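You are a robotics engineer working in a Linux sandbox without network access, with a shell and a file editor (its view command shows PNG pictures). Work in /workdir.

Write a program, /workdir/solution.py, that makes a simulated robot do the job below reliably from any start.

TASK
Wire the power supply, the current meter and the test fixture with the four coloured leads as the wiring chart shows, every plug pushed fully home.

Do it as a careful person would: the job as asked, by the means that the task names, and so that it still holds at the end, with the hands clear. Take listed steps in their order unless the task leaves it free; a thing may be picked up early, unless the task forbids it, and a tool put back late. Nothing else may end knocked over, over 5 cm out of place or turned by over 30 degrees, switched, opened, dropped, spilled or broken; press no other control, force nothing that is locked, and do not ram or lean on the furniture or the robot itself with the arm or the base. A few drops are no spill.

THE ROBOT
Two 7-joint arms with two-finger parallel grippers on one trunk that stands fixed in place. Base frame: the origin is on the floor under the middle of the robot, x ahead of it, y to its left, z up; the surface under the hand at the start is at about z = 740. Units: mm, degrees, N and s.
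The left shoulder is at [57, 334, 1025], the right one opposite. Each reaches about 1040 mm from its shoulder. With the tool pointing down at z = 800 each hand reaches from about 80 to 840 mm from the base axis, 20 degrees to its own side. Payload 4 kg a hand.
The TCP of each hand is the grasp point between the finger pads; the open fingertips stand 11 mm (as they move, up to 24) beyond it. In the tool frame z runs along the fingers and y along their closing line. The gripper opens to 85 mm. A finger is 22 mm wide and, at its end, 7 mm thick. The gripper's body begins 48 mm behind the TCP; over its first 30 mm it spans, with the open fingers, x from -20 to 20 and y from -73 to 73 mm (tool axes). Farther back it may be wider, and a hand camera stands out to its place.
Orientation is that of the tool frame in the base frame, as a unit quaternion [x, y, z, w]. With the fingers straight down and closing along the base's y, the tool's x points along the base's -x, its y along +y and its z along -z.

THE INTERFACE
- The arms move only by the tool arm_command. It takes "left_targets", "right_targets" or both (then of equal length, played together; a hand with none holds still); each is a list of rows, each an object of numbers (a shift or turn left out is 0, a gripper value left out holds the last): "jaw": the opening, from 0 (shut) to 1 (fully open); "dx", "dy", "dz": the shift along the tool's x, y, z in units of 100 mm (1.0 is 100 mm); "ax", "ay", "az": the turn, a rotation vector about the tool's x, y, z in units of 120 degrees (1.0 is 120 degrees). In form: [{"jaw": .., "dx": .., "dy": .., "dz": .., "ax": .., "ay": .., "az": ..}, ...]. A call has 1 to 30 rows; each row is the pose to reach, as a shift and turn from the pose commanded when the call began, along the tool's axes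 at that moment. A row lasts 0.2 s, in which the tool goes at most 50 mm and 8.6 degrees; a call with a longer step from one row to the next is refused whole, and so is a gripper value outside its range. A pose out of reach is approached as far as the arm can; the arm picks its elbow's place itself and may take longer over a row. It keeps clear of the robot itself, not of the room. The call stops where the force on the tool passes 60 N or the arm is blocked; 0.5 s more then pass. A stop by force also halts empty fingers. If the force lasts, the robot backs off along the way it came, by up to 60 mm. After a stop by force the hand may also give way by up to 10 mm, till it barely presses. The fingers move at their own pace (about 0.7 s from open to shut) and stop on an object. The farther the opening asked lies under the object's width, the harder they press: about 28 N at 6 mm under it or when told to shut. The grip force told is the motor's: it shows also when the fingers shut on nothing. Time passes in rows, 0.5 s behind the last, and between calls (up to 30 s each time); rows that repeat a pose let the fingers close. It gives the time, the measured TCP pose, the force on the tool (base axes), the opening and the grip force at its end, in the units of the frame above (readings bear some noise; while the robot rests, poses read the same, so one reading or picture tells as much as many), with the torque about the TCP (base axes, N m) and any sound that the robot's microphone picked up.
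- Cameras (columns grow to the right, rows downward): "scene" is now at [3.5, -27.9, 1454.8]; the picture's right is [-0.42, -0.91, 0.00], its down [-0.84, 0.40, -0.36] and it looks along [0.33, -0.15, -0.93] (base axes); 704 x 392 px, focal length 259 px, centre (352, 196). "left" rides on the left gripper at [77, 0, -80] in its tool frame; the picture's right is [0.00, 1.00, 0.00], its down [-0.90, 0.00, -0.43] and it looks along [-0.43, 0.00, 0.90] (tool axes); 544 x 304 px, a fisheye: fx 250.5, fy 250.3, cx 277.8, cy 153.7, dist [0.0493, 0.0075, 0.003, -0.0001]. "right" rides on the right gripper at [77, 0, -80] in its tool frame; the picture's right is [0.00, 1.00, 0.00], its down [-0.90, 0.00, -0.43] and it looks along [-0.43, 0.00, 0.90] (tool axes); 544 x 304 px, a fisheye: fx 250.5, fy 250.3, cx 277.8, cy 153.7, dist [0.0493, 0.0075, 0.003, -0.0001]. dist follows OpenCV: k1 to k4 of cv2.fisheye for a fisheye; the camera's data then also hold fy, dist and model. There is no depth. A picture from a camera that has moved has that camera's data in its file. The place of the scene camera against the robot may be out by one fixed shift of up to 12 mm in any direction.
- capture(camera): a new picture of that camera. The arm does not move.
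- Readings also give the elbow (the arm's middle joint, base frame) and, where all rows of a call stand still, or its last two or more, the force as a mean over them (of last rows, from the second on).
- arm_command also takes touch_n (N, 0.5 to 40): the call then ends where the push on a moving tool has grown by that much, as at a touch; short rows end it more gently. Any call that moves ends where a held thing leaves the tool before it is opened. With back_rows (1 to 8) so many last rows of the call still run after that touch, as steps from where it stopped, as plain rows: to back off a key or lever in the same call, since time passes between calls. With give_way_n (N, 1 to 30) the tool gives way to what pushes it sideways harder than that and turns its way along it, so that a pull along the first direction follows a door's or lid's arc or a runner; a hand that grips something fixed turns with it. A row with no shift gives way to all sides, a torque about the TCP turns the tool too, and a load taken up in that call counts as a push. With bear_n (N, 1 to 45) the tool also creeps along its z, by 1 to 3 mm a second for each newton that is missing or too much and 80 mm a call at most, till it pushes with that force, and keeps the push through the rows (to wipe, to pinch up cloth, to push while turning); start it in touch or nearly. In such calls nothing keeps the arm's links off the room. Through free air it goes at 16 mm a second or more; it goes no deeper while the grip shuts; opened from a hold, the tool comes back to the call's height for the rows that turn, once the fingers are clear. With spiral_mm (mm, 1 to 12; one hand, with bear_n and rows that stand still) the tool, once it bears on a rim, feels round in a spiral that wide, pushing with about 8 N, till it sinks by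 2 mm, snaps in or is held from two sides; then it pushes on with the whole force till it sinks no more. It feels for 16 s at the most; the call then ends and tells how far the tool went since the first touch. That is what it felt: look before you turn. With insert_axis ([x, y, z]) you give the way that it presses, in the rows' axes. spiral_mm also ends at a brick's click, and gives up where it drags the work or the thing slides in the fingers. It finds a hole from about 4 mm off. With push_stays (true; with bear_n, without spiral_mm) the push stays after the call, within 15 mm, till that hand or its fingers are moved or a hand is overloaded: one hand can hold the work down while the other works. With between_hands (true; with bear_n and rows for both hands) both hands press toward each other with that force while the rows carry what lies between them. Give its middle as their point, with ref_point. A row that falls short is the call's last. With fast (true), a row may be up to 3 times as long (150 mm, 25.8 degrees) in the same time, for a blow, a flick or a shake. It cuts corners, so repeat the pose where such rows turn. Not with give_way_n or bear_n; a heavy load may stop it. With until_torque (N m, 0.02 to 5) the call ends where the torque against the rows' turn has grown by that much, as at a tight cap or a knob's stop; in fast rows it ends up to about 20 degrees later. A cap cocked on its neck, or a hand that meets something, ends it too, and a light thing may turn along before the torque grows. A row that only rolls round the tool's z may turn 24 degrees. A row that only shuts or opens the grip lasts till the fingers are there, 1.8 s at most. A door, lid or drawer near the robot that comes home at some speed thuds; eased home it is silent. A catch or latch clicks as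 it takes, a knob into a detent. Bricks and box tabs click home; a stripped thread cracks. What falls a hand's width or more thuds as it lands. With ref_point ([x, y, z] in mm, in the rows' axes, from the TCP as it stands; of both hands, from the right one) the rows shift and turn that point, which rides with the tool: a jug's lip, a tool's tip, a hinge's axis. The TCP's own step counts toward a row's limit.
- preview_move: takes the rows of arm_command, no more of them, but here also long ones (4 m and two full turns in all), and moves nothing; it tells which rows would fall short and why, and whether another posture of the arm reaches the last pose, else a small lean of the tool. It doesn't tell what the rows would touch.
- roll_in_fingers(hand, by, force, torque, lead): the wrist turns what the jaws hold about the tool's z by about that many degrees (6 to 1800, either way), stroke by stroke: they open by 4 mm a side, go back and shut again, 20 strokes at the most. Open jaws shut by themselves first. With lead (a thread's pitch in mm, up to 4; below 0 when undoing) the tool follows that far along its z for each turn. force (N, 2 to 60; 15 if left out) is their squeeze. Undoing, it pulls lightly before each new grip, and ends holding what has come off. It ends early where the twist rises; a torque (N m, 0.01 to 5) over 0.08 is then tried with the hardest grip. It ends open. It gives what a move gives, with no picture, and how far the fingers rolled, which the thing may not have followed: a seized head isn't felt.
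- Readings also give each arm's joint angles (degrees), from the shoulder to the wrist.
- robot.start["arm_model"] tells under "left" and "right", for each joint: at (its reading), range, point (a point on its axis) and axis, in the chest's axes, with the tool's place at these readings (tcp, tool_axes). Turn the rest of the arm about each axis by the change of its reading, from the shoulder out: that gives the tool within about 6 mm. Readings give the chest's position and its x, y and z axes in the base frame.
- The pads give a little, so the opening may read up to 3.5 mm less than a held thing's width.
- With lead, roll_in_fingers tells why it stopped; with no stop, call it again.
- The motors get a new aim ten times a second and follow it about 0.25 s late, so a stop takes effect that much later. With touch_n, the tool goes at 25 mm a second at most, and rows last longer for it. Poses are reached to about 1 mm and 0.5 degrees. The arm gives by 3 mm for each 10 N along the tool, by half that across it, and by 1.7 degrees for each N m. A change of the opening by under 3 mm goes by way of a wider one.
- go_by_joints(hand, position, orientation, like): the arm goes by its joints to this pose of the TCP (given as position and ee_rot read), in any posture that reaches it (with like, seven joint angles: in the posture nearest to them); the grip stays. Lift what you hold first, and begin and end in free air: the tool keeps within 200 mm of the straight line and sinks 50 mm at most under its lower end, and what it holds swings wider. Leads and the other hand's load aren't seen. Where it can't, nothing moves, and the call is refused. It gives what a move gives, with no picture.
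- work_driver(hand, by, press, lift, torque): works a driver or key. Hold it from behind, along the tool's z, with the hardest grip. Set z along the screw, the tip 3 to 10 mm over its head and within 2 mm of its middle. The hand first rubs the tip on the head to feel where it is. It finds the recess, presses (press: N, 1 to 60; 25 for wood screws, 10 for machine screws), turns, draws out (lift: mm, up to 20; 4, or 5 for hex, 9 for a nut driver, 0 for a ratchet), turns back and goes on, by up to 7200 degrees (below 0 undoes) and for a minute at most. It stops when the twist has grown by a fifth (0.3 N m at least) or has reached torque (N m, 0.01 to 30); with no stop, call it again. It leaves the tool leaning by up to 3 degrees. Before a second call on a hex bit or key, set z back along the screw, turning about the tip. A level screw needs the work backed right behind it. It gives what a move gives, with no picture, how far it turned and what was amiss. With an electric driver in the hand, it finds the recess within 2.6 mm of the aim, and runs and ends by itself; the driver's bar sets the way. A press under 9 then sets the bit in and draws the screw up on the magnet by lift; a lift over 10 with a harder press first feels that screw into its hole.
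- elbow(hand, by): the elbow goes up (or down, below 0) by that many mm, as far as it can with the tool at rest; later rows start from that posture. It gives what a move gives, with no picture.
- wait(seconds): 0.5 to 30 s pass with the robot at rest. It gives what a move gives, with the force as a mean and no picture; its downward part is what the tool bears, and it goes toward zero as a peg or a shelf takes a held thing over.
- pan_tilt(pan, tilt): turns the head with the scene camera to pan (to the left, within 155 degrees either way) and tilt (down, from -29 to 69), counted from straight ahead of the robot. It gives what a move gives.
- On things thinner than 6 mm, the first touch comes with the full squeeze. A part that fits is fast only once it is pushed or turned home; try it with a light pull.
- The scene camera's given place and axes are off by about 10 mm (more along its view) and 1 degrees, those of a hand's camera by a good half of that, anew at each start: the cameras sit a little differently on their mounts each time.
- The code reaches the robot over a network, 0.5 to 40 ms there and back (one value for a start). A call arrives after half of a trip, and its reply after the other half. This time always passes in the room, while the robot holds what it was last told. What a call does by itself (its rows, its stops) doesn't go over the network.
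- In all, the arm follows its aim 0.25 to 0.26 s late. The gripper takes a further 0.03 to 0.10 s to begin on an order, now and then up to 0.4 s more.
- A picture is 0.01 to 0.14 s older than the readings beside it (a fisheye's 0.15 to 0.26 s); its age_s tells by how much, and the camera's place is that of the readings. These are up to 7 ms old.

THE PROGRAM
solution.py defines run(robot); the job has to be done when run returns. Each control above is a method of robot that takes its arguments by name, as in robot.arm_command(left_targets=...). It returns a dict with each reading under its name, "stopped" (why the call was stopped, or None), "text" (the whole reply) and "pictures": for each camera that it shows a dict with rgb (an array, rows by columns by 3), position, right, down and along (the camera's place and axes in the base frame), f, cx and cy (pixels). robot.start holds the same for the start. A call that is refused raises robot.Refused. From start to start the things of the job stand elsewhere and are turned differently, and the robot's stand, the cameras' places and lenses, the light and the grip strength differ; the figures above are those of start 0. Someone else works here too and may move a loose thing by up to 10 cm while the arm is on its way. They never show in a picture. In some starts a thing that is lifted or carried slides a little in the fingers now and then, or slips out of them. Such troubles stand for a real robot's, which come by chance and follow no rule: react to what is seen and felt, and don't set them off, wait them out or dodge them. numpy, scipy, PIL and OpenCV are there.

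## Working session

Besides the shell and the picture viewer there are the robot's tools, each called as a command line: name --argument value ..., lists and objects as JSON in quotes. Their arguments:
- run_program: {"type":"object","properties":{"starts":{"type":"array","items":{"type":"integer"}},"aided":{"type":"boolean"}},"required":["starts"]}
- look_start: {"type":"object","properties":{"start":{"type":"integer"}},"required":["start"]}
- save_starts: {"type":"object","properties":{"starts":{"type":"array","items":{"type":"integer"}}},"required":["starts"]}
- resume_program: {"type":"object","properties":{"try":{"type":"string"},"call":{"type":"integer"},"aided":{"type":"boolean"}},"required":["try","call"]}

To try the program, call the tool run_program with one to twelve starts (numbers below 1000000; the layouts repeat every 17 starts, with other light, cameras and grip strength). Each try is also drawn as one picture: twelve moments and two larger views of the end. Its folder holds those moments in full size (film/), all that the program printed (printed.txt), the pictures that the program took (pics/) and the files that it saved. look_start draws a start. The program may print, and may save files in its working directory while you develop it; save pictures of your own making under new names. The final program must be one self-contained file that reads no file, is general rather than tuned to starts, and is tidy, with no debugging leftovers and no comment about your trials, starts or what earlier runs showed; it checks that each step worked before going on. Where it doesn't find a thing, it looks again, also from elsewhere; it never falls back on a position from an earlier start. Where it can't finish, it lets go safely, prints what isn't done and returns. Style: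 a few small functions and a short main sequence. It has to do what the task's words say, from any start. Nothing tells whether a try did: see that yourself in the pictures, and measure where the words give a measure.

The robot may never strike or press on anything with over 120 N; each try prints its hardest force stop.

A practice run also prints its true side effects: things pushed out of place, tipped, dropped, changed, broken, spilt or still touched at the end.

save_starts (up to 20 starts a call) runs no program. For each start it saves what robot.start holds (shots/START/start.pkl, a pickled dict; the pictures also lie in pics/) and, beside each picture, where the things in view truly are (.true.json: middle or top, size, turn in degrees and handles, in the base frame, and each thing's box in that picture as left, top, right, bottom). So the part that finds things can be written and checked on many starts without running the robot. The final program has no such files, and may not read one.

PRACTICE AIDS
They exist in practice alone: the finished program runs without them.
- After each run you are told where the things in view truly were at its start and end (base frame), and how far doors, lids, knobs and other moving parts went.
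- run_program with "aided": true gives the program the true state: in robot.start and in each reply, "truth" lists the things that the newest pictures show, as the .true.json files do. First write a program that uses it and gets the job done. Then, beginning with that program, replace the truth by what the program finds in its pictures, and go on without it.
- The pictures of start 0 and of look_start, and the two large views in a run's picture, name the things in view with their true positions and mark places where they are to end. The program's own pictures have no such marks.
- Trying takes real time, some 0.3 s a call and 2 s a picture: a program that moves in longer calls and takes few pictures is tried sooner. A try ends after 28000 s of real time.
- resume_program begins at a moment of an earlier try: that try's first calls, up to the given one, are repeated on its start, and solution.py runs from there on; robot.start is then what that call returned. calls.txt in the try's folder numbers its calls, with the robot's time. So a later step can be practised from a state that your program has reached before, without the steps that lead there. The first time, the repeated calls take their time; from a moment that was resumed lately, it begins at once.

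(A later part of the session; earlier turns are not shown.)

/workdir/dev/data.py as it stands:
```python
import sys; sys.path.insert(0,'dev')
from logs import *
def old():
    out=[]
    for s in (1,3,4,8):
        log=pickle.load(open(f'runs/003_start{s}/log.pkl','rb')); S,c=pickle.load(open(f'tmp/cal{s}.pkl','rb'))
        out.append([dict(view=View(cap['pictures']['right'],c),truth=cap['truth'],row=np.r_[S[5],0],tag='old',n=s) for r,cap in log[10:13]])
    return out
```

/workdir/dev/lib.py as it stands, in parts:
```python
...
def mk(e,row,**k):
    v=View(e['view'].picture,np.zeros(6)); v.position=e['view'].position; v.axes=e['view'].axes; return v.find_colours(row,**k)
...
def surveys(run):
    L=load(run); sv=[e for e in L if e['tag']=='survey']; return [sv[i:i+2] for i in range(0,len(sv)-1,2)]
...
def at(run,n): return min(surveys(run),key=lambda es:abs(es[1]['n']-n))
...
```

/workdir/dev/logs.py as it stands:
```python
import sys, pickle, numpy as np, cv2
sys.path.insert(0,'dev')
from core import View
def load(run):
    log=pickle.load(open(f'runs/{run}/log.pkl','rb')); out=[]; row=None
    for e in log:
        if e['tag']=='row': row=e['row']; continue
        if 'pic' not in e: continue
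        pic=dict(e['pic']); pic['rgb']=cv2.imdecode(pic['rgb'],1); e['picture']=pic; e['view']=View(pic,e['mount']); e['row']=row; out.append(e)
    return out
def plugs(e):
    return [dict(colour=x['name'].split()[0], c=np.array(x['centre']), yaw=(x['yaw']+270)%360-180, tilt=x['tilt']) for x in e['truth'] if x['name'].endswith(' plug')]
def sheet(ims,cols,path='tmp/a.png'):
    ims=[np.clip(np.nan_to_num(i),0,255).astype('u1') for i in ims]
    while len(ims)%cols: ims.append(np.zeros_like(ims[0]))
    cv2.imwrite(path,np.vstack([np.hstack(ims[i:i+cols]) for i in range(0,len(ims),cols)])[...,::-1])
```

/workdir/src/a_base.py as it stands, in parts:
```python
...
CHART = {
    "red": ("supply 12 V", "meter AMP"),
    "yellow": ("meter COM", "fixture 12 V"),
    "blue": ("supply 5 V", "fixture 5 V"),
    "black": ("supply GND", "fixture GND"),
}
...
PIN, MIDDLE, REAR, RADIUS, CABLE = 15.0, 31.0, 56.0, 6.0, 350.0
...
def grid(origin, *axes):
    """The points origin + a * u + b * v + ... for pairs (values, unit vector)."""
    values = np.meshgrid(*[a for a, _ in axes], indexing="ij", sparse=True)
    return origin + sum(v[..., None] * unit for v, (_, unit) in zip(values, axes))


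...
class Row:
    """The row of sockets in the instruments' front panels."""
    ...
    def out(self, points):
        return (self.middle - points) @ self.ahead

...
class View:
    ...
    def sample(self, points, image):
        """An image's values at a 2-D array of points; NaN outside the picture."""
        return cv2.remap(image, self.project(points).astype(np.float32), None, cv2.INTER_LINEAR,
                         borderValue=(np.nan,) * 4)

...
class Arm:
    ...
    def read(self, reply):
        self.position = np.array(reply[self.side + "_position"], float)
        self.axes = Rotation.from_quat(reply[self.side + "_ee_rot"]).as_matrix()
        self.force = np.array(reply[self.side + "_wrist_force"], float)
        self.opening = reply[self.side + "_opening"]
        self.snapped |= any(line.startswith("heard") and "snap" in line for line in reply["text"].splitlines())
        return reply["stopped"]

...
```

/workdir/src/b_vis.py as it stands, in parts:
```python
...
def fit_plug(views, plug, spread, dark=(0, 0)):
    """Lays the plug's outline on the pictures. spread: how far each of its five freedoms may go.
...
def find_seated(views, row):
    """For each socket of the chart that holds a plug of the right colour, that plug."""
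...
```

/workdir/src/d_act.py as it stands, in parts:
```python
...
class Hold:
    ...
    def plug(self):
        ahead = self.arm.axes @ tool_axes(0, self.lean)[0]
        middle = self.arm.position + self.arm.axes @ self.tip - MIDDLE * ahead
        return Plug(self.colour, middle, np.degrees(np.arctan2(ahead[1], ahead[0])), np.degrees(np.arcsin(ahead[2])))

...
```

```bash
cd /workdir && cat src/b_vis.py src/c_plan.py
```

```text
def seen_in(views, colour, points):
    """How much of a colour the views show at a 2-D array of points, as their mean."""
    seen = np.stack([view.sample(points, view.maps[colour]) for view in views])
    return np.float32(np.nansum(seen, 0) / np.maximum(np.isfinite(seen).sum(0), 1))


@functools.lru_cache(None)
def plug_filter(yaw):
    """A filter (2 mm a cell) that answers to a plug's body at this heading, with its cable behind."""
    cells = grid(0, (np.arange(-36, 37, 2.0), heading(0)), (np.arange(-36, 37, 2.0), heading(90)))
    ahead, side = cells @ heading(yaw), np.abs(cells @ heading(yaw + 90))
    body = np.abs(ahead) < 14.5
    parts = ((0.45, body & (side < 2.5)), (0.45, body & (side > 2.5) & (side < 5.5)),
             (-0.7, body & (side > 9) & (side < 14)), (-0.2, (ahead > 19) & (ahead < 32) & (side < 6)),
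             (0.1, (ahead < -17) & (ahead > -32) & (side < 2.1)),
             (-0.2, (ahead < -20) & (ahead > -30) & (side > 5) & (side < 10)))
    return np.float32(sum(weight * part / part.sum() for weight, part in parts))


def plug_guesses(views, row, colour, height):
    """Places in front of the instruments that look like a plug of this colour, the best first."""
    points = grid(row.at(0, 0, height - SOCKET_HEIGHT), (np.arange(-330, 30, 2.0), row.ahead),
                  (np.arange(-380, 380, 2.0), row.left))
    seen, yaws = seen_in(views, colour, points), range(-180, 180, 15)
    scores = np.stack([cv2.filter2D(seen, -1, plug_filter(yaw)) for yaw in yaws])
    best = scores.max(0) * (row.out(points) > 4)
    peaks = np.argwhere((best == ndimage.maximum_filter(best, 9)) & (best > 0.33))
    return [Plug(colour, points[i, j], row.yaw + yaws[scores[:, i, j].argmax()])
            for i, j in sorted(peaks, key=lambda peak: -best[tuple(peak)])]


def outline(view, plug, back, side):
    """The silhouette that a view would show of a plug, on a grid along and across it."""
    stations = np.arange(PROFILE[0, 0], PROFILE[-1, 0], 0.5)
    radius = np.interp(stations, *PROFILE.T)
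    sight = plug.at(stations[:, None]) - view.position
    slant = np.abs(sight @ plug.axis) / np.linalg.norm(np.cross(sight, plug.axis), axis=1)
    offset = (back[:, None] - stations) / np.maximum(radius * slant, 0.6)
    width = (radius * np.sqrt(np.clip(1 - offset ** 2, 0, 1))).max(1)
    return np.float32(np.abs(side) < width[:, None])


def fit_plug(views, plug, spread, dark=(0, 0)):
    """Lays the plug's outline on the pictures. spread: how far each of its five freedoms may go.

    dark: up to how far back, and from how far aside, a black plug has something dark behind it."""
    back, side = np.arange(4, 60, 0.5), np.arange(-10, 10.1, 0.5)

    def pictured(view, pose):
        across = np.cross(pose.axis, pose.middle - view.position)
        points = grid(pose.at(0), (-back, pose.axis), (side, across / np.linalg.norm(across)))
        return view.sample(points, view.maps[pose.colour])

    def expected(view, pose):
        shape = outline(view, pose, back, side)
        blur = 2 * np.linalg.norm(pose.middle - view.position) / view.picture["f"]
        pin = (shape == 0) & (np.abs(side) < 3) & (back[:, None] < 20)
        unsure = (pin | (back[:, None] < dark[0]) & (np.abs(side) >= dark[1])) & (pose.colour == "black")
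        return cv2.GaussianBlur(shape, (0, 0), 0.8 * blur), ~unsure / blur

    def seen(change):
        return np.array([pictured(view, plug.changed(change)) for view in views])

    change, prior = np.zeros(5), 1.0 / np.array(spread) ** 2
    for _ in range(9):
        shapes, weights = map(np.array, zip(*[expected(view, plug.changed(change)) for view in views]))
        now = seen(change)
        slopes = np.stack([(seen(change + step) - now) / step.sum() for step in np.diag([0.4, 0.4, 0.4, 1, 1])], -1)
        weights = weights / np.sqrt(1 + ((now - shapes) / 0.4) ** 2)
        a = np.nan_to_num(slopes * weights[..., None]).reshape(-1, 5)
        b = np.nan_to_num((now - shapes) * weights).ravel()
        step = np.linalg.solve(a.T @ a + np.diag(prior), -a.T @ b - prior * change)
        change += np.clip(step, -3, 3)
        if np.abs(step).max() < 0.1:
            break
    fitted, good = plug.changed(change), np.nan_to_num(weights) > 0
    if good.sum() > 1200 and now[good].std() > 0.1:
        fitted.score = np.corrcoef(now[good], shapes[good])[0, 1]
    return fitted


def trace_cable(views, plug):
    """The arc that the cable follows behind a lying plug: points 3 mm apart, headings, and how clear it is."""
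    kinks, bends = np.meshgrid(np.arange(-24, 25, 4.0), np.arange(-1.5, 1.51, 0.1))
    yaws = plug.yaw + kinks.reshape(-1, 1) + bends.reshape(-1, 1) * np.arange(0, 78, 3)
    points = plug.at(REAR) - np.cumsum(3 * heading(yaws), 1)
    points[..., 2] = TABLE + 3 + (plug.at(REAR)[2] - TABLE - 3) * np.linspace(1, 0, yaws.shape[1])
    middle, *sides = [seen_in(views, plug.colour, points + d * heading(yaws + 90)) for d in (0, -7, 7)]
    in_view = seen_in(views, "any", points).sum(1)
    ridge = (middle - np.maximum(*sides)).sum(1) / np.maximum(in_view, 12)
    return points[ridge.argmax()], yaws[ridge.argmax()], ridge.max()


def find_seated(views, row):
    """For each socket of the chart that holds a plug of the right colour, that plug."""
    seated = {}
    for colour, sockets in CHART.items():
        for socket in sockets:
            home = row.home(colour, socket)
            plug = fit_plug(views, home, (6, 0.3, 0.2, 0.3, 0.1), (39, 0))
            note("  seat", socket, round(plug.score, 2), (plug.middle - home.middle).round(1), quiet=plug.score < 0.5)  # DEV
            if plug.score > 0.7 and plug.distance(home) < PIN - 2:
                seated[socket] = plug
    return seated


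def find_loose(views, row, seated):
    """The plugs that are in no socket of theirs."""
    loose = []
    for colour, sockets in CHART.items():
        known = [seated[socket] for socket in sockets if socket in seated]
        count, found = 2 - len(known), []
        for height in (RADIUS, 16, 26, 36):
            if sum(plug.score > 0.8 for plug in found) >= count:
                break
            for guess in plug_guesses(views, row, colour, height)[:count + 2]:
                if all(guess.distance(other) > 10 for other in known + found):
                    plug = fit_plug(views, guess, (10, 10, 3, 20, 5))
                    cable = trace_cable(views, plug)[2]
                    note("  cand", colour, height, round(plug.score, 2), round(cable, 2), (plug.middle - row.middle).round(), round(plug.yaw), round(plug.pitch), quiet=True)  # DEV
                    plug.score -= max(0.0, (0.55 if colour == "black" else 0.25) - cable)
                    if plug.score > 0.62 and all(plug.distance(other) > 10 for other in known + found):
                        found.append(plug)
        loose += sorted(found, key=lambda plug: -plug.score)[:count]
    return loose


def clutter(views, spot, yaw, jaw=JAW):
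    """For each colour, how much of it (1 is a cable right across) is in the way of fingers coming down on a spot."""
    along, across, up = np.arange(-12, 12.1, 2), np.linspace(-1, 1, 21) * (jaw / 2 + 7), np.arange(2, 41, 2.0)
    points = grid(spot * [1, 1, 0] + TABLE * UP, (along, heading(yaw)), (across, heading(yaw + 90)),
                  (up, UP - 0.18 * heading(yaw))).reshape(-1, len(up), 3)
    seen = [view.sample(points, cv2.merge([view.maps[colour] for colour in CHART])) for view in views]
    solid = np.nan_to_num(np.fmin.reduce(seen)).max(1)
    return np.clip((solid - 0.35) / 0.25, 0, 1).sum(0) / 35


class Survey:
    """What two pictures from above show: the plugs in their sockets, the loose ones, and what covers these."""

    def __init__(self, arm, row, shift=(0, 0)):
        self.row, self.views = row, []
        places = [row.at(85 + shift[0], left + shift[1], 240) for left in (125, -125)]
        for place in sorted(places, key=lambda place: np.linalg.norm(place - arm.position)):
            place[1] = arm.sign * max(arm.sign * place[1], -120)
            arm.move(place, tool_axes(row.yaw, -8), step=45, jaw=85, rest=2)
            self.views.append(arm.look().find_colours(row))
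            tag("survey")  # DEV
        self.read()

    def read(self):
        self.seated = find_seated(self.views, self.row)
        self.loose = find_loose(self.views, self.row, self.seated)
        self.count = len(self.seated) + len(self.loose)
        self.covers = {plug: clutter(self.without(plug), plug.at(GRIP), plug.yaw) for plug in self.loose}

    def without(self, plug):
        """The views with a plug and the first stretch of its cable rubbed out."""
        body, cable = plug.at(np.array([[PIN + 4], [REAR - 9]])), trace_cable(self.views, plug)[0]
        return [view.without(plug.colour, (body, 17), (np.vstack([body, cable]), 9)) for view in self.views]

    def shallow(self, gaps):
        """The sockets whose plug isn't known to be home, or stands farther out than it did then.

        gaps: for each plug that went home, how far out it looked; None, if it wasn't seen since, is filled in."""
        now = {socket: self.row.out(plug.at(PIN)) for socket, plug in self.seated.items()}
        growth = {socket: gap - gaps[socket] for socket, gap in now.items() if gaps.get(socket) is not None}
        usual = np.median(list(growth.values()) + [0] * (len(growth) < 3))
        gaps.update({socket: gap - usual for socket, gap in now.items() if gaps.get(socket, 0) is None})
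        note("  gaps", {SOCKETS[s]: round(g, 1) for s, g in now.items()}, quiet=True)  # DEV
        return [socket for socket, plug in self.seated.items() if socket not in gaps
                or now[socket] - usual - gaps[socket] > (2.7 if plug.colour == "black" else 1.7)]


def lead_path(a, b):
    """Roughly where a lead lies whose plugs are at a and b."""
    t = np.linspace(0, 1, 60)[:, None]
    for reach in np.arange(40, 400, 15):
        path = ((1 - t) ** 3 * a.at(REAR) + 3 * (1 - t) ** 2 * t * a.at(REAR + reach)
                + 3 * (1 - t) * t ** 2 * b.at(REAR + reach) + t ** 3 * b.at(REAR))
        if np.linalg.norm(np.diff(path, axis=0), axis=1).sum() > CABLE:
            break
    return np.vstack([a.at(MIDDLE), path, b.at(MIDDLE)])


def failures_at(spot, troubles):
    return sum(np.linalg.norm((spot - trouble)[:2]) < 14 for trouble in troubles)


def plan_order(survey, troubles):
    """The plug and socket to go on with, such that the cables come to cover as few loose plugs as possible."""
    row, loose = survey.row, survey.loose
    options = [(k, socket) for k, plug in enumerate(loose) for socket in CHART[plug.colour]
               if socket not in survey.seated]
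    note("  loose", [(p.colour, round(p.score, 2), (p.middle - row.at(0, 0, -35)).round().astype(int).tolist(), round(p.yaw), round(p.pitch), {c: round(float(v), 2) for c, v in zip(CHART, survey.covers[p]) if v > 0.05}) for p in loose])  # DEV

    @functools.lru_cache(None)
    def risks(colour, made):
        """For each loose plug, the chance that this lead covers it after these of its plugs' moves."""
        ends = [plug for plug in survey.seated.values() if plug.colour == colour]
        ends += [row.home(colour, dict(made)[k]) if k in dict(made) else plug
                 for k, plug in enumerate(loose) if plug.colour == colour]
        if not made or len(ends) < 2:
            return [np.clip(6 * survey.covers[plug][list(CHART).index(colour)] - 0.3, 0, 1.2) for plug in loose]
        path = lead_path(*ends)[:, :2]
        gaps = [np.linalg.norm(path - plug.at(GRIP)[:2], axis=1).min() for plug in loose]
        return [1 / (1 + np.exp((gap - 24) / 9)) for gap in gaps]

    @functools.lru_cache(None)
    def best(made):
        covers = np.sum([risks(c, frozenset(m for m in made if loose[m[0]].colour == c)) for c in CHART], 0)
        choices = []
        for k, socket in options:
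            if all(k != j and socket != other for j, other in made):
                way = loose[k].distance(row.home(None, socket)) / 300
                cost = 10 * covers[k] + way ** 2 + (0 if made else 3 * failures_at(loose[k].middle, troubles))
                choices.append((cost + 0.97 * best(made | {(k, socket)})[0], k, socket))
        return min(choices, default=(0.0, None, None))

    cost, k, socket = best(frozenset())
    note("  plan", round(cost, 1), k, socket)  # DEV
    return (None, None) if k is None else (loose[k], socket)


def plan_drag(survey, plug, troubles):
    """Where and at which heading to pinch a covered plug's cable, and the shift that draws the plug clear."""
    row, views = survey.row, survey.without(plug)
    points, yaws, _ = trace_cable(survey.views, plug)

    def pinch_cost(k):
        return (clutter(views, points[k], yaws[k], 18).sum() + 0.012 * k + 0.5 * failures_at(points[k], troubles)
                + max(50 - row.out(points[k]), 0) / 20)

    def shift_cost(shift):
        spot, length = plug.at(GRIP) + shift, np.linalg.norm(shift)
        astray = max(55 - row.out(spot), row.out(spot) - 190, row.out(points[k] + shift) - 270,
                     abs((spot - row.middle) @ row.left) - 235, 0)
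        slack = 1 + shift @ heading(yaws[k]) / length
        return (clutter(views, spot, plug.yaw).sum() + 0.4 * clutter(views, spot, plug.yaw, 45).sum()
                + 0.3 * sum(clutter(views, points[k] + part * shift, yaws[k], 4).sum() for part in (0.4, 0.7, 1))
                + failures_at(spot, troubles) + length / 400 + slack * (0.08 + 0.012 * k) + astray / 20)

    k = min(range(2, len(points) - 2, 2), key=pinch_cost)
    shift = min((length * heading(yaws[k] + 180 + angle) for length in (30, 50, 70, 95)
                 for angle in range(-120, 121, 20)), key=shift_cost)
    note("  drag", k, round(pinch_cost(k), 2), shift.round(), round(shift_cost(shift), 2))  # DEV
    return points[k], yaws[k], shift
```

```bash
cd /workdir && cat src/d_act.py src/z_dev.py
```

```text
def grasp_pose(row, spot, yaw, pitch=0.0):
    """The tool's pose that takes what lies at a spot, leaning as little as keeps the hand off the instruments."""
    corners = np.array([(x, side * y, z) for side in (-1, 1)
                        for x, y, z in ((-20, 62, -48), (-20, 48, -25), (-14, 30, 0), (-PAD, 17, FINGER))])
    for lean in (10, 17, 24, 31):
        axes = tool_axes(yaw, max(lean + pitch, 0))
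        deep = min(8.0, (spot[2] - TABLE - 0.3 - PAD * abs(axes[2, 0])) / -axes[2, 2])
        position = spot - (FINGER - deep) * axes[:, 2]
        points = position + corners @ axes.T
        if np.all((row.out(points) > 2) | (points[:, 2] > TABLE + PANEL_HEIGHT + 3)):
            break
    return position, axes


def laid_flat(plug):
    """The plug as lying on the table, unless it was seen to be clear of it."""
    if plug.middle[2] > TABLE + RADIUS + 4.5 or abs(plug.pitch) > 8:
        return plug
    return Plug(plug.colour, plug.middle * [1, 1, 0] + (TABLE + RADIUS) * UP, plug.yaw)


def come_over(arm, position, axes, jaw):
    arm.travel(position * [1, 1, 0] + (TABLE + 180) * UP, axes)
    arm.move(position + 55 * UP, axes, step=25, jaw=jaw, rest=2)


def pinch(arm, position, axes, widths):
    """Comes down to a pose by feel and shuts the fingers; tells whether they hold something of such width."""
    arm.move(position + 28 * UP, axes, step=15)
    if not arm.settle_at(position + 28 * UP, axes, 1.0):
        note("  unreached", (arm.position - position).round(1))  # DEV
        return False
    touched = arm.move(position, axes, step=3, touch_n=3.5)
    note("  down", (arm.position - position).round(1), arm.force, bool(touched))  # DEV
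    if touched and arm.position[2] > position[2] + 1.5:
        snap(arm, "blocked")  # DEV
        return False
    arm.grip(0)
    note("  shut", arm.opening, arm.force)  # DEV
    return widths[0] < arm.opening < widths[1]


def let_go(arm, jaw=JAW + 2):
    """Opens the fingers a little and lifts them clear."""
    if arm.opening < jaw - 4:
        arm.grip(jaw)
    arm.move(arm.position + 40 * UP, step=12)
    arm.move(arm.position * [1, 1, 0] + (TABLE + 165) * UP)


class Hold:
    """How a plug sits in the fingers: its tip in the tool's axes, and the tool's lean that makes it level."""

    def __init__(self, arm, plug):
        self.arm, self.colour = arm, plug.colour
        self.tip = arm.axes.T @ (plug.at(0) - arm.position) * [1, 0, 1]
        self.lean = np.degrees(np.arcsin(-arm.axes[2, 0])) - plug.pitch

    def plug(self):
        ahead = self.arm.axes @ tool_axes(0, self.lean)[0]
        middle = self.arm.position + self.arm.axes @ self.tip - MIDDLE * ahead
        return Plug(self.colour, middle, np.degrees(np.arctan2(ahead[1], ahead[0])), np.degrees(np.arcsin(ahead[2])))

    def pose(self, tip, yaw):
        axes = tool_axes(yaw, self.lean)
        return tip - axes @ self.tip, axes

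    def carry(self, tip, yaw):
        """Lifts the plug over the other cables and takes it to a place; tells whether it is still held."""
        arm = self.arm
        stopped = arm.move(arm.position + (tip - self.plug().at(0))[2] * UP, step=15)
        stopped = stopped or arm.move(*self.pose(tip, yaw), step=24, rest=2)
        return not stopped and arm.opening > 9.5

    def check(self, row):
        """Looks how far the plug has slid in the fingers; tells whether it can still be plugged in."""
        view, meant = self.arm.look().find_colours(row), self.plug()
        seen = max((fit_plug([view], meant.changed([slide, 0, 0, 0, 0]), (5, 2, 0.01, 2, 10), (49, 4.5))
                    for slide in (0, -9, 9)), key=lambda plug: plug.score)
        slid, tipped = (seen.middle - meant.middle) @ meant.axis + 0.7, seen.pitch - 3
        tag("held", colour=self.colour, plug=meant.__dict__)  # DEV
        note("  held", round(seen.score, 2), round(slid, 1), round(tipped), self.arm.opening, truth_of(meant))  # DEV
        if seen.score < 0.7:
            return True
        self.tip += slid * self.arm.axes.T @ meant.axis
        return -4.5 < slid < 8 and abs(tipped) < 10


def push_home(hold, row):
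    """Pushes the held plug in till it snaps home or sinks no more; tells whether it is in that deep."""
    arm = hold.arm
    for force in (18, 26):
        arm.command([{}] * 2, bear_n=force, spiral_mm=5, insert_axis=(arm.axes.T @ row.ahead).tolist())
        depth = -row.out(hold.plug().at(0))
        note("  pushed", force, round(depth, 1), "snap" if arm.snapped else "", arm.opening)  # DEV
        if arm.snapped or abs(depth - PIN) > 3:
            return arm.snapped
    return True


def insert(hold, row, socket):
    """Takes the held plug to its socket and plugs it in; tells whether it is home."""
    arm = hold.arm

    def tip(out, up):
        return row.at(out, SOCKETS[socket], up + 1.0)

    if not hold.carry(tip(55, 25), row.yaw) or not hold.check(row):
        return False
    if arm.move(*hold.pose(tip(8, 22), row.yaw), step=20) or arm.move(*hold.pose(tip(8, 0), row.yaw), step=10):
        return False
    if not arm.settle_at(*hold.pose(tip(8, 0), row.yaw), 0.5) or arm.opening < 9.5:
        return False
    snap(arm, "front", colour=hold.colour, plug=hold.plug().__dict__)  # DEV
    arm.snapped = False
    touched = arm.move(*hold.pose(tip(-5, 0), row.yaw), step=1.3, touch_n=5)
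    note("  entered", round(-row.out(hold.plug().at(0)), 1), arm.force, bool(touched))  # DEV
    return arm.opening > 9.5 and push_home(hold, row)


def put_down(hold, survey, views, socket):
    """Lays the held plug on a clear part of the table near its socket."""
    arm, row = hold.arm, survey.row

    def cost(place):
        spot = row.at(place[0] + GRIP, place[1], RADIUS - SOCKET_HEIGHT)
        return clutter(views, spot, row.yaw, 30).sum() + np.hypot(place[0], place[1] - SOCKETS[socket]) / 400

    arm.move(arm.position - max(25 - row.out(hold.plug().at(0)), 0) * row.ahead, step=5)
    out, left = min(itertools.product((35, 60, 90, 120), SOCKETS[socket] + np.arange(-60, 61, 20)), key=cost)
    if hold.carry(row.at(out, left, 25), row.yaw):
        arm.move(*hold.pose(row.at(out, left, RADIUS + 0.5 - SOCKET_HEIGHT), row.yaw), step=4, touch_n=4)
    note("  put down", out, left)  # DEV


class Wiring:
    """The job's state: the arm at work, the places where a grasp went wrong, and the plugs that went home."""

    def __init__(self, arms, row):
        self.arms, self.arm, self.row = arms, arms[0], row
        self.troubles, self.gaps = [], {}
        self.shifts = itertools.cycle(((70, 40), (0, -50), (70, -40), (0, 50)))

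    def survey(self):
        """Looks over the table, and again from elsewhere if a plug isn't found."""
        survey = Survey(self.arm, self.row)
        if survey.count < 8:
            note("  missing", len(survey.seated), len(survey.loose))  # DEV
            survey = max(survey, Survey(self.arm, self.row, next(self.shifts)), key=lambda s: s.count)
        return survey

    def choose_arm(self, *poses):
        """Puts the arm to work that reaches all these poses best; tells whether one does."""
        margins = {arm: min(arm.posture(*pose)[1] for pose in poses) for arm in self.arms}
        best = max(margins, key=margins.get)
        note("  margins", np.round(list(margins.values())))  # DEV
        if margins[best] > 0 and margins[self.arm] < min(22, margins[best] - 8):
            self.arm.park()
            self.arm = best
        return margins[best] > 0

    def plug_in(self, survey, plug, socket):
        """Takes a loose plug and pushes it home in a socket; tells whether that worked."""
        row, meant = self.row, laid_flat(plug)
        pose = grasp_pose(row, meant.at(GRIP), meant.yaw, meant.pitch)
        if not self.choose_arm(pose, grasp_pose(row, row.home(None, socket).at(GRIP), row.yaw)):
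            return False
        arm, done = self.arm, False
        come_over(arm, *pose, JAW)
        seen = fit_plug([arm.look().find_colours(row)], meant, (8, 8, 0.01, 10, 0.01))
        tag("hover", colour=plug.colour, plug=seen.__dict__)  # DEV
        note("  hover", round(seen.score, 2), (seen.middle - meant.middle).round(1), round(seen.yaw - meant.yaw))  # DEV
        if seen.score > 0.7 and seen.distance(meant) < 10:
            if pinch(arm, *grasp_pose(row, seen.at(GRIP), seen.yaw, seen.pitch), (10, 14.5)):
                hold = Hold(arm, seen)
                done = insert(hold, row, socket)
                if not done and arm.opening > 3:
                    snap(arm, "failed", colour=plug.colour)  # DEV
                    put_down(hold, survey, survey.without(plug), socket)
        let_go(arm)
        return done

    def push_again(self, plug):
        """Takes a plug that stands in its socket and pushes it home; tells whether that worked."""
        pose = grasp_pose(self.row, plug.at(GRIP + 1), self.row.yaw)
        self.choose_arm(pose)
        come_over(self.arm, *pose, JAW)
        self.arm.snapped = False
        done = pinch(self.arm, *pose, (10, 14.5)) and push_home(Hold(self.arm, plug), self.row)
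        let_go(self.arm)
        return done

    def draw_clear(self, survey, plug):
        """Draws a plug out from under other cables, or out of an awkward place, by its own cable."""
        spot, yaw, shift = plan_drag(survey, plug, self.troubles)
        self.troubles.append(spot)
        spot[2] -= 1
        for position, axes in (grasp_pose(self.row, spot, yaw), grasp_pose(self.row, spot, yaw + 180)):
            if self.choose_arm((position, axes), (position + shift, axes)):
                come_over(self.arm, position, axes, 14)
                snap(self.arm, "cable")  # DEV
                if pinch(self.arm, position, axes, (1.2, 9)):
                    self.arm.move(position + 0.2 * shift + 5 * UP, step=5)
                    self.arm.move(position + shift + 3 * UP, step=8)
                    snap(self.arm, "dragged")  # DEV
                let_go(self.arm, 14)
                break

    def step(self):
        """Looks, and does the next thing that is needed; returns the sockets that weren't done at that look."""
        survey = self.survey()
        shallow = survey.shallow(self.gaps)
        empty = [socket for pair in CHART.values() for socket in pair if socket not in survey.seated]
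        note("SURVEY", len(survey.seated), shallow, stamp())  # DEV
        plug, socket = plan_order(survey, self.troubles)
        if plug:
            self.gaps.pop(socket, None)
            covered = survey.covers[plug].sum() > 0.15
            note("TAKE", plug.colour, (plug.middle - self.row.middle).round(), round(plug.yaw), socket)  # DEV
            if covered != (failures_at(plug.middle, self.troubles) % 3 == 2):
                self.draw_clear(survey, plug)
            elif self.plug_in(survey, plug, socket):
                self.gaps[socket] = None
            if socket not in self.gaps:
                note("  FAILED")  # DEV
                self.troubles.append(plug.middle)
        elif shallow:
            self.gaps.pop(shallow[0], None)
            if self.push_again(survey.seated[shallow[0]]):
                self.gaps[shallow[0]] = None
        return empty + shallow


def run(robot):
    arms = [Arm(robot, "left"), Arm(robot, "right")]
    row = locate_sockets(arms)
    missing = [socket for pair in CHART.values() for socket in pair]
    if row:
        wiring = Wiring(arms, row)
        for _ in range(ROUNDS):
            missing = wiring.step()
            if not missing:
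                break
    for arm in arms:
        arm.park()
    print("Not done: " + ", ".join(missing) if missing else "All four leads are plugged in as the chart shows.")

# ---- development logging ----
import pickle, traceback, time
np.set_printoptions(precision=1, suppress=True, linewidth=200, legacy='1.25')
LOG, STATE = [], {}
def note(*a, quiet=False):
    if 'out' not in STATE: STATE['out'] = open('out.txt', 'w'); STATE['all'] = open('all.txt', 'w')
    print(*a, file=STATE['all'], flush=True)
    if not quiet: print(*a, file=STATE['out'], flush=True)
def stamp(): return 'call %d t=%.0f' % (STATE['spy'].n, STATE['spy'].time)
def tag(name, **info): LOG[-1].update(tag=name, **info)
def snap(arm, name, **info):
    if SNAPS or name not in ('front', 'cable'): arm.look(); tag(name, **info)
def truth_of(plug):
    T = [x for x in LOG[-1]['truth'] or [] if x['name'] == plug.colour + ' plug']
    if not T: return ''
    q = min(T, key=lambda x: np.linalg.norm(x['centre'] - plug.at(23))); d = q['centre'] - plug.at(23)
    return 'true', np.array([d @ plug.axis, d @ plug.across, d[2]]), round((q['yaw'] + 270 - plug.yaw) % 360 - 180), q['tilt']
class Spy:
    def __init__(self, robot):
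        self.r = robot; self.start = robot.start; self.Refused = robot.Refused; self.n = 0; self.time = 0
    def __getattr__(self, name):
        def f(**kw):
            r = getattr(self.r, name)(**kw); self.n += 1; self.time = r.get('time', self.time)
            extra = [l[:130] for l in r['text'].split('\n') if not l.startswith(('time', 'left_', 'right_', 'chest', 'head', 'left joints', 'right joints', 'taken'))]
            if extra: note('    #', self.n, name, extra, quiet=all(('as much as was asked' in l or 'sank and bears' in l or l == 'heard: snap') for l in extra))
            self.last = r
            return r
        return f
_look = Arm.look
def look(arm):
    v = _look(arm); pic = dict(v.picture); pic['rgb'] = cv2.imencode('.png', np.asarray(pic['rgb']))[1]
    LOG.append(dict(tag='', n=arm.robot.n, pic=pic, mount=arm.mount, truth=arm.robot.last.get('truth'), p=arm.position, R=arm.axes, w=arm.opening, side=arm.side))
    return v
Arm.look = look
_locate = locate_sockets
def locate_sockets(arms):
    if PRESET:
        row = Row(np.array(PRESET[:3]), PRESET[3]); arms[0].mount, arms[1].mount = np.array(PRESET[4:]).reshape(2, 6)
        if arms[0].position[2] < 900: arms[0].move(arms[0].position * [1, 1, 0] + 910 * UP)
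        if arms[1].position[2] < 900: arms[1].move(arms[1].position * [1, 1, 0] + 910 * UP)
        if abs(arms[1].position[1] + 480) > 30: arms.reverse()
    else: row = _locate(arms)
    if row: LOG.append(dict(tag='row', row=np.r_[row.middle, row.yaw]))
    return row
_run = run
def run(robot):
    STATE['spy'] = Spy(robot)
    try: _run(STATE['spy'])
    except Exception: note(traceback.format_exc()); raise
    finally: note('END', stamp()); pickle.dump(LOG, open('log.pkl', 'wb'))
```

```bash
cd /workdir && cat dev/lib.py dev/seat.py dev/brief.py dev/show.py; python3 dev/seat.py 007_start5 | tail -15
```

```text
import sys,time,pickle,numpy as np,cv2
sys.path.insert(0,'dev')
from data import old,load,plugs,sheet
N=[]
def note(*a,quiet=False): N.append(a)
import os
exec(''.join(open(f'src/{f}').read() for f in sorted(os.listdir('src')) if f[0] in 'abcd' and f.endswith('.py')))
np.set_printoptions(precision=1,suppress=True,linewidth=200,legacy='1.25')
def mk(e,row,**k):
    v=View(e['view'].picture,np.zeros(6)); v.position=e['view'].position; v.axes=e['view'].axes; return v.find_colours(row,**k)
def oldsets():
    L=load('005_start15'); sv=[e for e in L if e['tag']=='survey']
    return [o[1:] for o in old()]+[sv[i:i+2] for i in range(0,len(sv),2)]
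def ortho(row,h=4,s=1.4):
    return grid(row.at(0,0,h-35),(np.arange(30,-300,-s),row.ahead),(np.arange(380,-380,-s),row.left))
def surveys(run):
    L=load(run); sv=[e for e in L if e['tag']=='survey']; return [sv[i:i+2] for i in range(0,len(sv)-1,2)]
def mksurvey(es):
    s=Survey.__new__(Survey); s.row=Row(es[0]['row'][:3],es[0]['row'][3]); s.views=[mk(e,s.row) for e in es]; s.read(); return s
def at(run,n): return min(surveys(run),key=lambda es:abs(es[1]['n']-n))
def draw(s,drag=None):
    row=s.row; P=ortho(row); v=s.views[0]; im=np.ascontiguousarray(np.clip(np.nan_to_num(v.sample(P,v.rgb)),0,255).astype('u1'))
    px=lambda p:(int(round((380-(p-row.middle)@row.left)/1.4)),int(round((30+row.out(p))/1.4)))
    for p in s.loose:
        cv2.circle(im,px(p.at(0)),2,(0,255,0),-1); cv2.putText(im,'%.2f'%s.covers[p].sum(),px(p.at(70)+12*row.left*-.5),0,.35,(255,255,255) if s.covers[p].sum()<.25 else (255,0,255),1)
    if drag:
        p,(spot,yaw,shift)=drag; cv2.arrowedLine(im,px(spot),px(spot+shift),(0,255,0),1); cv2.line(im,px(p.at(15)+shift),px(p.at(47)+shift),(0,255,255),2)
    return im
exec(open('dev/lib.py').read())
for run in sys.argv[1:]:
    L=load(run); sv=[e for e in L if e['tag']=='survey']; print(run)
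    for i in range(2,min(len(sv),34),2):
        es=sv[i:i+2]; row=Row(es[0]['row'][:3],es[0]['row'][3]); views=[mk(e,row) for e in es]; T=plugs(es[1])+plugs(es[0]) if es[0]['truth'] else []; out=[]
        S=find_seated(views,row)
        for s in SOCKETS:
            if s in S:
                p=S[s]; q=min([q for q in T if q['colour']==p.colour],key=lambda q:np.linalg.norm(q['c']-p.middle),default=None)
                out.append('%s%d %.2f %.1f/%.0f'%(p.colour[:3],SOCKETS[s],p.score,row.out(p.at(PIN)),row.out(q['c'])-8 if q else 99))
        print(es[1]['n'],es[0]['side'][0],' | '.join(out))
import sys,re
# one line per attempt
for run in sys.argv[1:]:
    print('==',run); line=''
    for l in open(f'runs/{run}/out.txt'):
        l=l.rstrip(); s=l.strip()
        if s.startswith('SURVEY'): 
            if line: print(line)
            m=s.split(); line=f"c{m[-2]} {m[-1]} n{m[1]}"+('' if '[]' in s else ' '+s[s.index('['):s.index(']')+1])
        elif s.startswith('loose'): line+=' cl'+''.join('%s%.1f,'%(p[0][:3],sum(p[5].values())) for p in eval(s[6:]) if sum(p[5].values())>.15)
        elif s.startswith('TAKE'): line+=' '+re.sub(r'\s+',' ',s[5:].replace('.',''))
        elif s.startswith('hover'): line+=' h'+s.split()[1]
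        elif s.startswith('down'): line+=' BLOCK'+s[5:] if 'True' in s else ''
        elif s.startswith('shut'): line+=' w'+s.split()[1]
        elif s.startswith('held'):
            m=s.split(); t=re.search(r"array\((.*?)\), (-?\d+), (\d+)",s); line+=f" H{m[1]}/{m[2]}/{m[3]}"
            if t:
                v=eval(t[1])
                if max(map(abs,v))>2 or abs(int(t[3])-90)>3: line+=f'T{v}{t[3]}'.replace(' ','')
        elif s.startswith('entered'): line+=' e'+s.split()[1]
        elif s.startswith('pushed'): m=s.split(); line+=f" p{m[2]}"+('S' if 'snap' in s else '!')
        elif s.startswith('#'):
            t=re.search(r'first touch: \[(.*?)\]',s)
            if t: v=eval(t[1]); line+=f' o{v[1]},{v[2]}'
            elif 'out of reach' in s: line+=' REACH'+s.split()[1]
            else: line+=' '+s[:140]
        elif s.startswith(('plan','margins','seat','row','one')): pass
        else: line+=' '+s[:120]
    print(line)
# usage: show.py run cols scale sel...   sel: call numbers or tag[:from-to]; scale>1 crops the middle
import sys; sys.path.insert(0,'dev')
from logs import *
L=load(sys.argv[1]); cols=int(sys.argv[2]); sc=float(sys.argv[3]); ims=[]
for sel in sys.argv[4:]:
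    if sel[0].isdigit(): E=[min(L,key=lambda e:abs(e['n']-int(sel)))]
    else:
        t,_,r=sel.partition(':'); a,b=map(int,r.split('-')) if r else (0,9999); E=[e for e in L if e['tag'] in t.split(',') and a<=e['n']<=b]
    for e in E:
        im=cv2.rotate(e['view'].picture['rgb'],cv2.ROTATE_180)
        if sc>1: im=im[30:210,176:356]
        im=cv2.resize(im,None,fx=sc,fy=sc,interpolation=cv2.INTER_CUBIC if sc>1 else cv2.INTER_AREA)
        cv2.putText(im,f"{e['n']} {e['tag']}",(4,14),0,.5,(0,255,0),1); ims.append(im)
sheet(ims,cols); print(len(ims))
007_start5
56 l blu130 0.95 0.0/-0
81 r red164 0.95 -0.9/-0 | blu130 0.95 -0.8/-0
103 r red164 0.95 -0.9/-0 | blu130 0.95 -0.9/-0 | bla96 0.96 1.6/-1
128 r red164 0.95 -1.0/-0 | blu130 0.94 -1.0/-0 | bla96 0.94 1.9/-1 | red34 0.96 -1.1/-1
156 l red164 0.95 0.0/-0 | blu130 0.95 -0.0/-0 | bla96 0.95 1.0/-1 | red34 0.95 -0.0/-1 | yel0 0.94 0.1/-1
182 l red164 0.94 -0.1/-0 | blu130 0.93 -0.2/-0 | bla96 0.94 0.6/-1 | red34 0.94 -0.2/-1 | yel0 0.93 0.2/-1 | bla-130 0.96 0.5/-1
209 l red164 0.94 0.2/-0 | blu130 0.94 0.1/-0 | bla96 0.96 1.3/-1 | red34 0.96 0.1/-1 | yel0 0.95 0.4/-1 | bla-130 0.94 1.6/-1 | yel-164 0.95 0.2/-1
232 r red164 0.95 -1.1/-0 | blu130 0.94 -1.1/-0 | bla96 0.94 2.1/-1 | red34 0.96 -1.0/-1 | yel0 0.95 -0.7/-1 | blu-96 0.94 -0.8/-1 | bla-130 0.91 1.9/-1 | yel-164 0.95 -0.7/-1
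246 r red164 0.95 -1.1/-0 | blu130 0.95 -1.1/-0 | bla96 0.94 2.0/-1 | red34 0.96 -0.9/-1 | yel0 0.94 -0.9/-1 | blu-96 0.95 -0.7/-1 | bla-130 0.82 4.7/-1 | yel-164 0.94 -0.9/-1
```

```bash
cd /workdir && cat > dev/t12.py <<'E'
exec(open('dev/lib.py').read())
ims=[]
for run,n in (('007_start5',182),('007_start5',232),('007_start5',246),('007_start2',230),('007_start1',250)):
    es=at(run,n); row=Row(es[0]['row'][:3],es[0]['row'][3])
    for e in es:
        v=mk(e,row); P=grid(row.at(0,0,0),(np.arange(10,-70,-.5),row.ahead),(np.arange(-80,-180,-.5),row.left))
        ims.append(np.clip(np.nan_to_num(v.sample(P,v.rgb)),0,255).astype('u1'))
        ims.append(cv2.cvtColor((np.nan_to_num(v.sample(P,v.maps['black']))*255).astype('u1'),cv2.COLOR_GRAY2RGB))
sheet(ims,4)
E
python3 dev/t12.py
```

```text
(no output)
```

View /workdir/tmp/a.png

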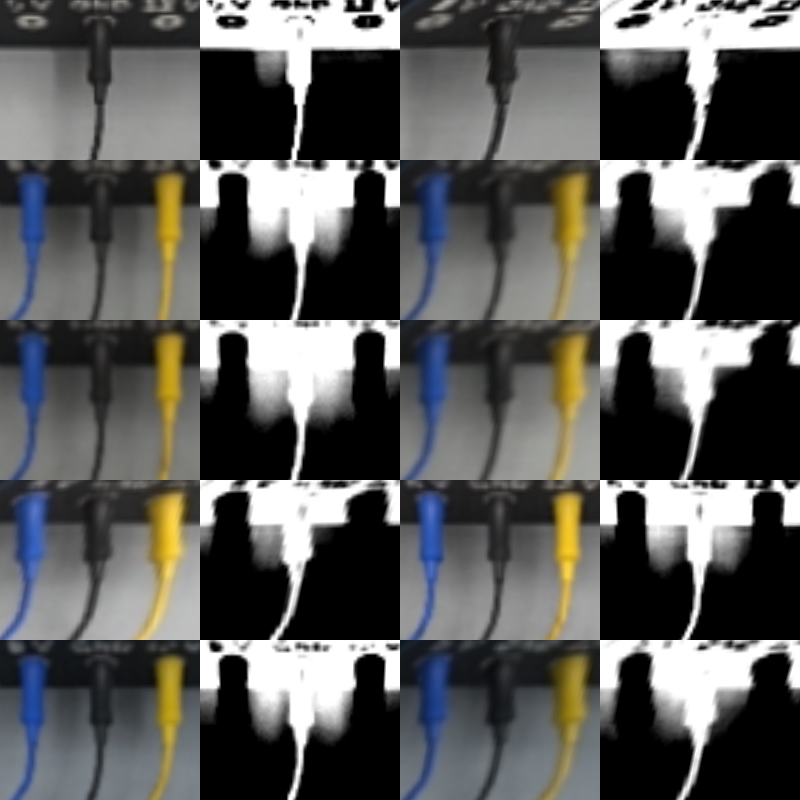

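```bash
cd /workdir && cat > dev/t13.py <<'E'
exec(open('dev/lib.py').read())
def sharpened(view,plug,mode):
    grey=view.rgb.mean(2)
    if mode==0:
        body=np.nanmedian(view.sample(grid(plug.at(0),(-np.arange(28,44.),plug.axis),(np.arange(-2,2.1),plug.across)),grey))
        shade=np.nanpercentile(view.sample(grid(plug.at(0),(-np.arange(44,58.),plug.axis),(np.array([-13,-11,-9,9,11,13.]),plug.across)),grey),30)
        m=(shade-grey)/max(shade-body,5)
    else:
        body=np.nanmedian(view.sample(grid(plug.at(0),(-np.arange(28,44.),plug.axis),(np.arange(-2,2.1),plug.across)),grey))
        bg=cv2.morphologyEx(view.rgb.max(2),cv2.MORPH_CLOSE,np.ones((1,mode),'u1'))
        m=(bg-view.rgb.max(2))/np.maximum(bg-body,10)
    v=copy.copy(view); v.maps={'black':np.float32(np.clip(1.2*m-0.1,0,1))}; return v
R=[]
for run in sys.argv[1:]:
    for es in surveys(run)[1:14]:
        row=Row(es[0]['row'][:3],es[0]['row'][3]); views=[mk(e,row) for e in es]
        S=find_seated(views,row); col=[row.out(p.at(PIN)) for p in S.values() if p.colour!='black']
        for s,p in S.items():
            if p.colour=='black' and col:
                home=row.home('black',s); r=[row.out(p.at(PIN))-np.median(col)]
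                for mode in (0,17):
                    q=fit_plug([sharpened(v,p,mode) for v in views],home,(6,.3,.2,.3,.1),(39,0)); r+=[row.out(q.at(PIN))-np.median(col),q.score*10]
                R.append(r)
    print(run,np.array(R).mean(0),np.array(R).std(0),np.array(R).min(0),np.array(R).max(0)); R=[]
E
python3 dev/t13.py 006_start1 006_start8 007_start1 007_start2 007_start5
```

```text
006_start1 [1.9 0.6 9.5 0.5 9.7] [0.9 0.6 0.1 0.6 0.1] [ 0.7 -0.3  9.3 -0.5  9.5] [3.1 1.6 9.6 1.4 9.8]
006_start8 [0.9 0.4 9.6 0.3 9.7] [1.1 0.2 0.1 0.1 0.1] [0.2 0.  9.3 0.1 9.5] [3.3 0.6 9.7 0.4 9.8]
007_start1 [2.5 0.6 9.6 0.5 9.7] [1.  0.3 0.1 0.2 0.2] [ 1.   0.1  9.5 -0.1  9.3] [3.8 1.  9.7 0.8 9.8]
007_start2 [1.3 0.6 9.4 0.5 9.5] [0.7 0.4 0.3 0.3 0.2] [ 0.1 -0.2  9.  -0.1  9.2] [2.1 1.1 9.8 0.9 9.8]
007_start5 [2.2 0.5 9.6 0.5 9.7] [1.4 0.3 0.2 0.3 0.2] [ 0.7  0.1  9.1 -0.3  9.3] [5.6 1.1 9.8 0.8 9.9]
```

```bash
cd /workdir && cat > dev/t13.py <<'E'
exec(open('dev/lib.py').read())
def sharpened(view):
    high=view.rgb.max(2); k=np.ones((1,17),'u1')
    bg=cv2.morphologyEx(high,cv2.MORPH_CLOSE,k)
    m=(bg-high)/np.maximum(bg-cv2.erode(high,k),0.3*bg+1)
    v=copy.copy(view); v.maps={'black':np.float32(np.clip(1.2*m-0.1,0,1))*view.maps['black']}; return v
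R=[];A=[]
for run in sys.argv[1:]:
    for es in surveys(run)[0:14]:
        row=Row(es[0]['row'][:3],es[0]['row'][3]); views=[mk(e,row) for e in es]
        S=find_seated(views,row); col=[row.out(p.at(PIN)) for p in S.values() if p.colour!='black'] or [0]
        for s in CHART['black']:
            home=row.home('black',s); r=[]
            for vs in (views,[sharpened(v) for v in views]):
                q=fit_plug(vs,home,(6,.3,.2,.3,.1),(39,0)); r+=[row.out(q.at(PIN))-np.median(col),q.score*10]
            (R if s in S else A).append(r)
    print(run,np.array(R).mean(0),np.array(R).std(0),np.array(R).min(0),np.array(R).max(0)); R=[]
A=np.array(A); print(A[np.argsort(-A[:,3])[:6]]); print(A[np.argsort(-A[:,1])[:6]])
E
python3 dev/t13.py 006_start1 006_start8 007_start1 007_start2 007_start5
```

```text
006_start1 [ 1.9  9.4 -0.   9.7] [0.9 0.1 0.5 0.1] [ 0.7  9.2 -0.8  9.5] [3.1 9.7 1.  9.8]
006_start8 [ 0.9  9.5 -0.4  9.6] [1.1 0.3 0.3 0.1] [ 0.2  8.7 -0.9  9.5] [3.3 9.7 0.2 9.7]
007_start1 [2.5 9.2 0.3 9.7] [1.  0.2 0.3 0.1] [ 1.   8.5 -0.2  9.4] [3.8 9.5 0.7 9.8]
007_start2 [ 1.3  9.3 -0.1  9.5] [0.7 0.3 0.4 0.2] [ 0.1  8.7 -0.8  9.1] [2.1 9.8 0.6 9.7]
007_start5 [2.2 9.3 0.1 9.7] [1.4 0.4 0.3 0.2] [ 0.7  8.2 -0.5  9.2] [5.6 9.6 0.5 9.8]
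[[-0.   0.  -0.   0. ]
 [ 0.   0.   0.   0. ]
 [-0.1  0.  -0.1  0. ]
 [-4.7  0.  -1.6  0. ]
 [-0.5  0.  -0.5  0. ]
 [ 0.5  0.   0.5  0. ]]
[[-4.4  2.8  1.7  0. ]
 [-7.4  2.7 -1.3  0. ]
 [-2.7  2.6 -0.6  0. ]
 [-7.8  2.6 -0.2  0. ]
 [-5.6  2.3 -1.5  0. ]
 [-2.4  1.5 -0.9 -1.6]]
```

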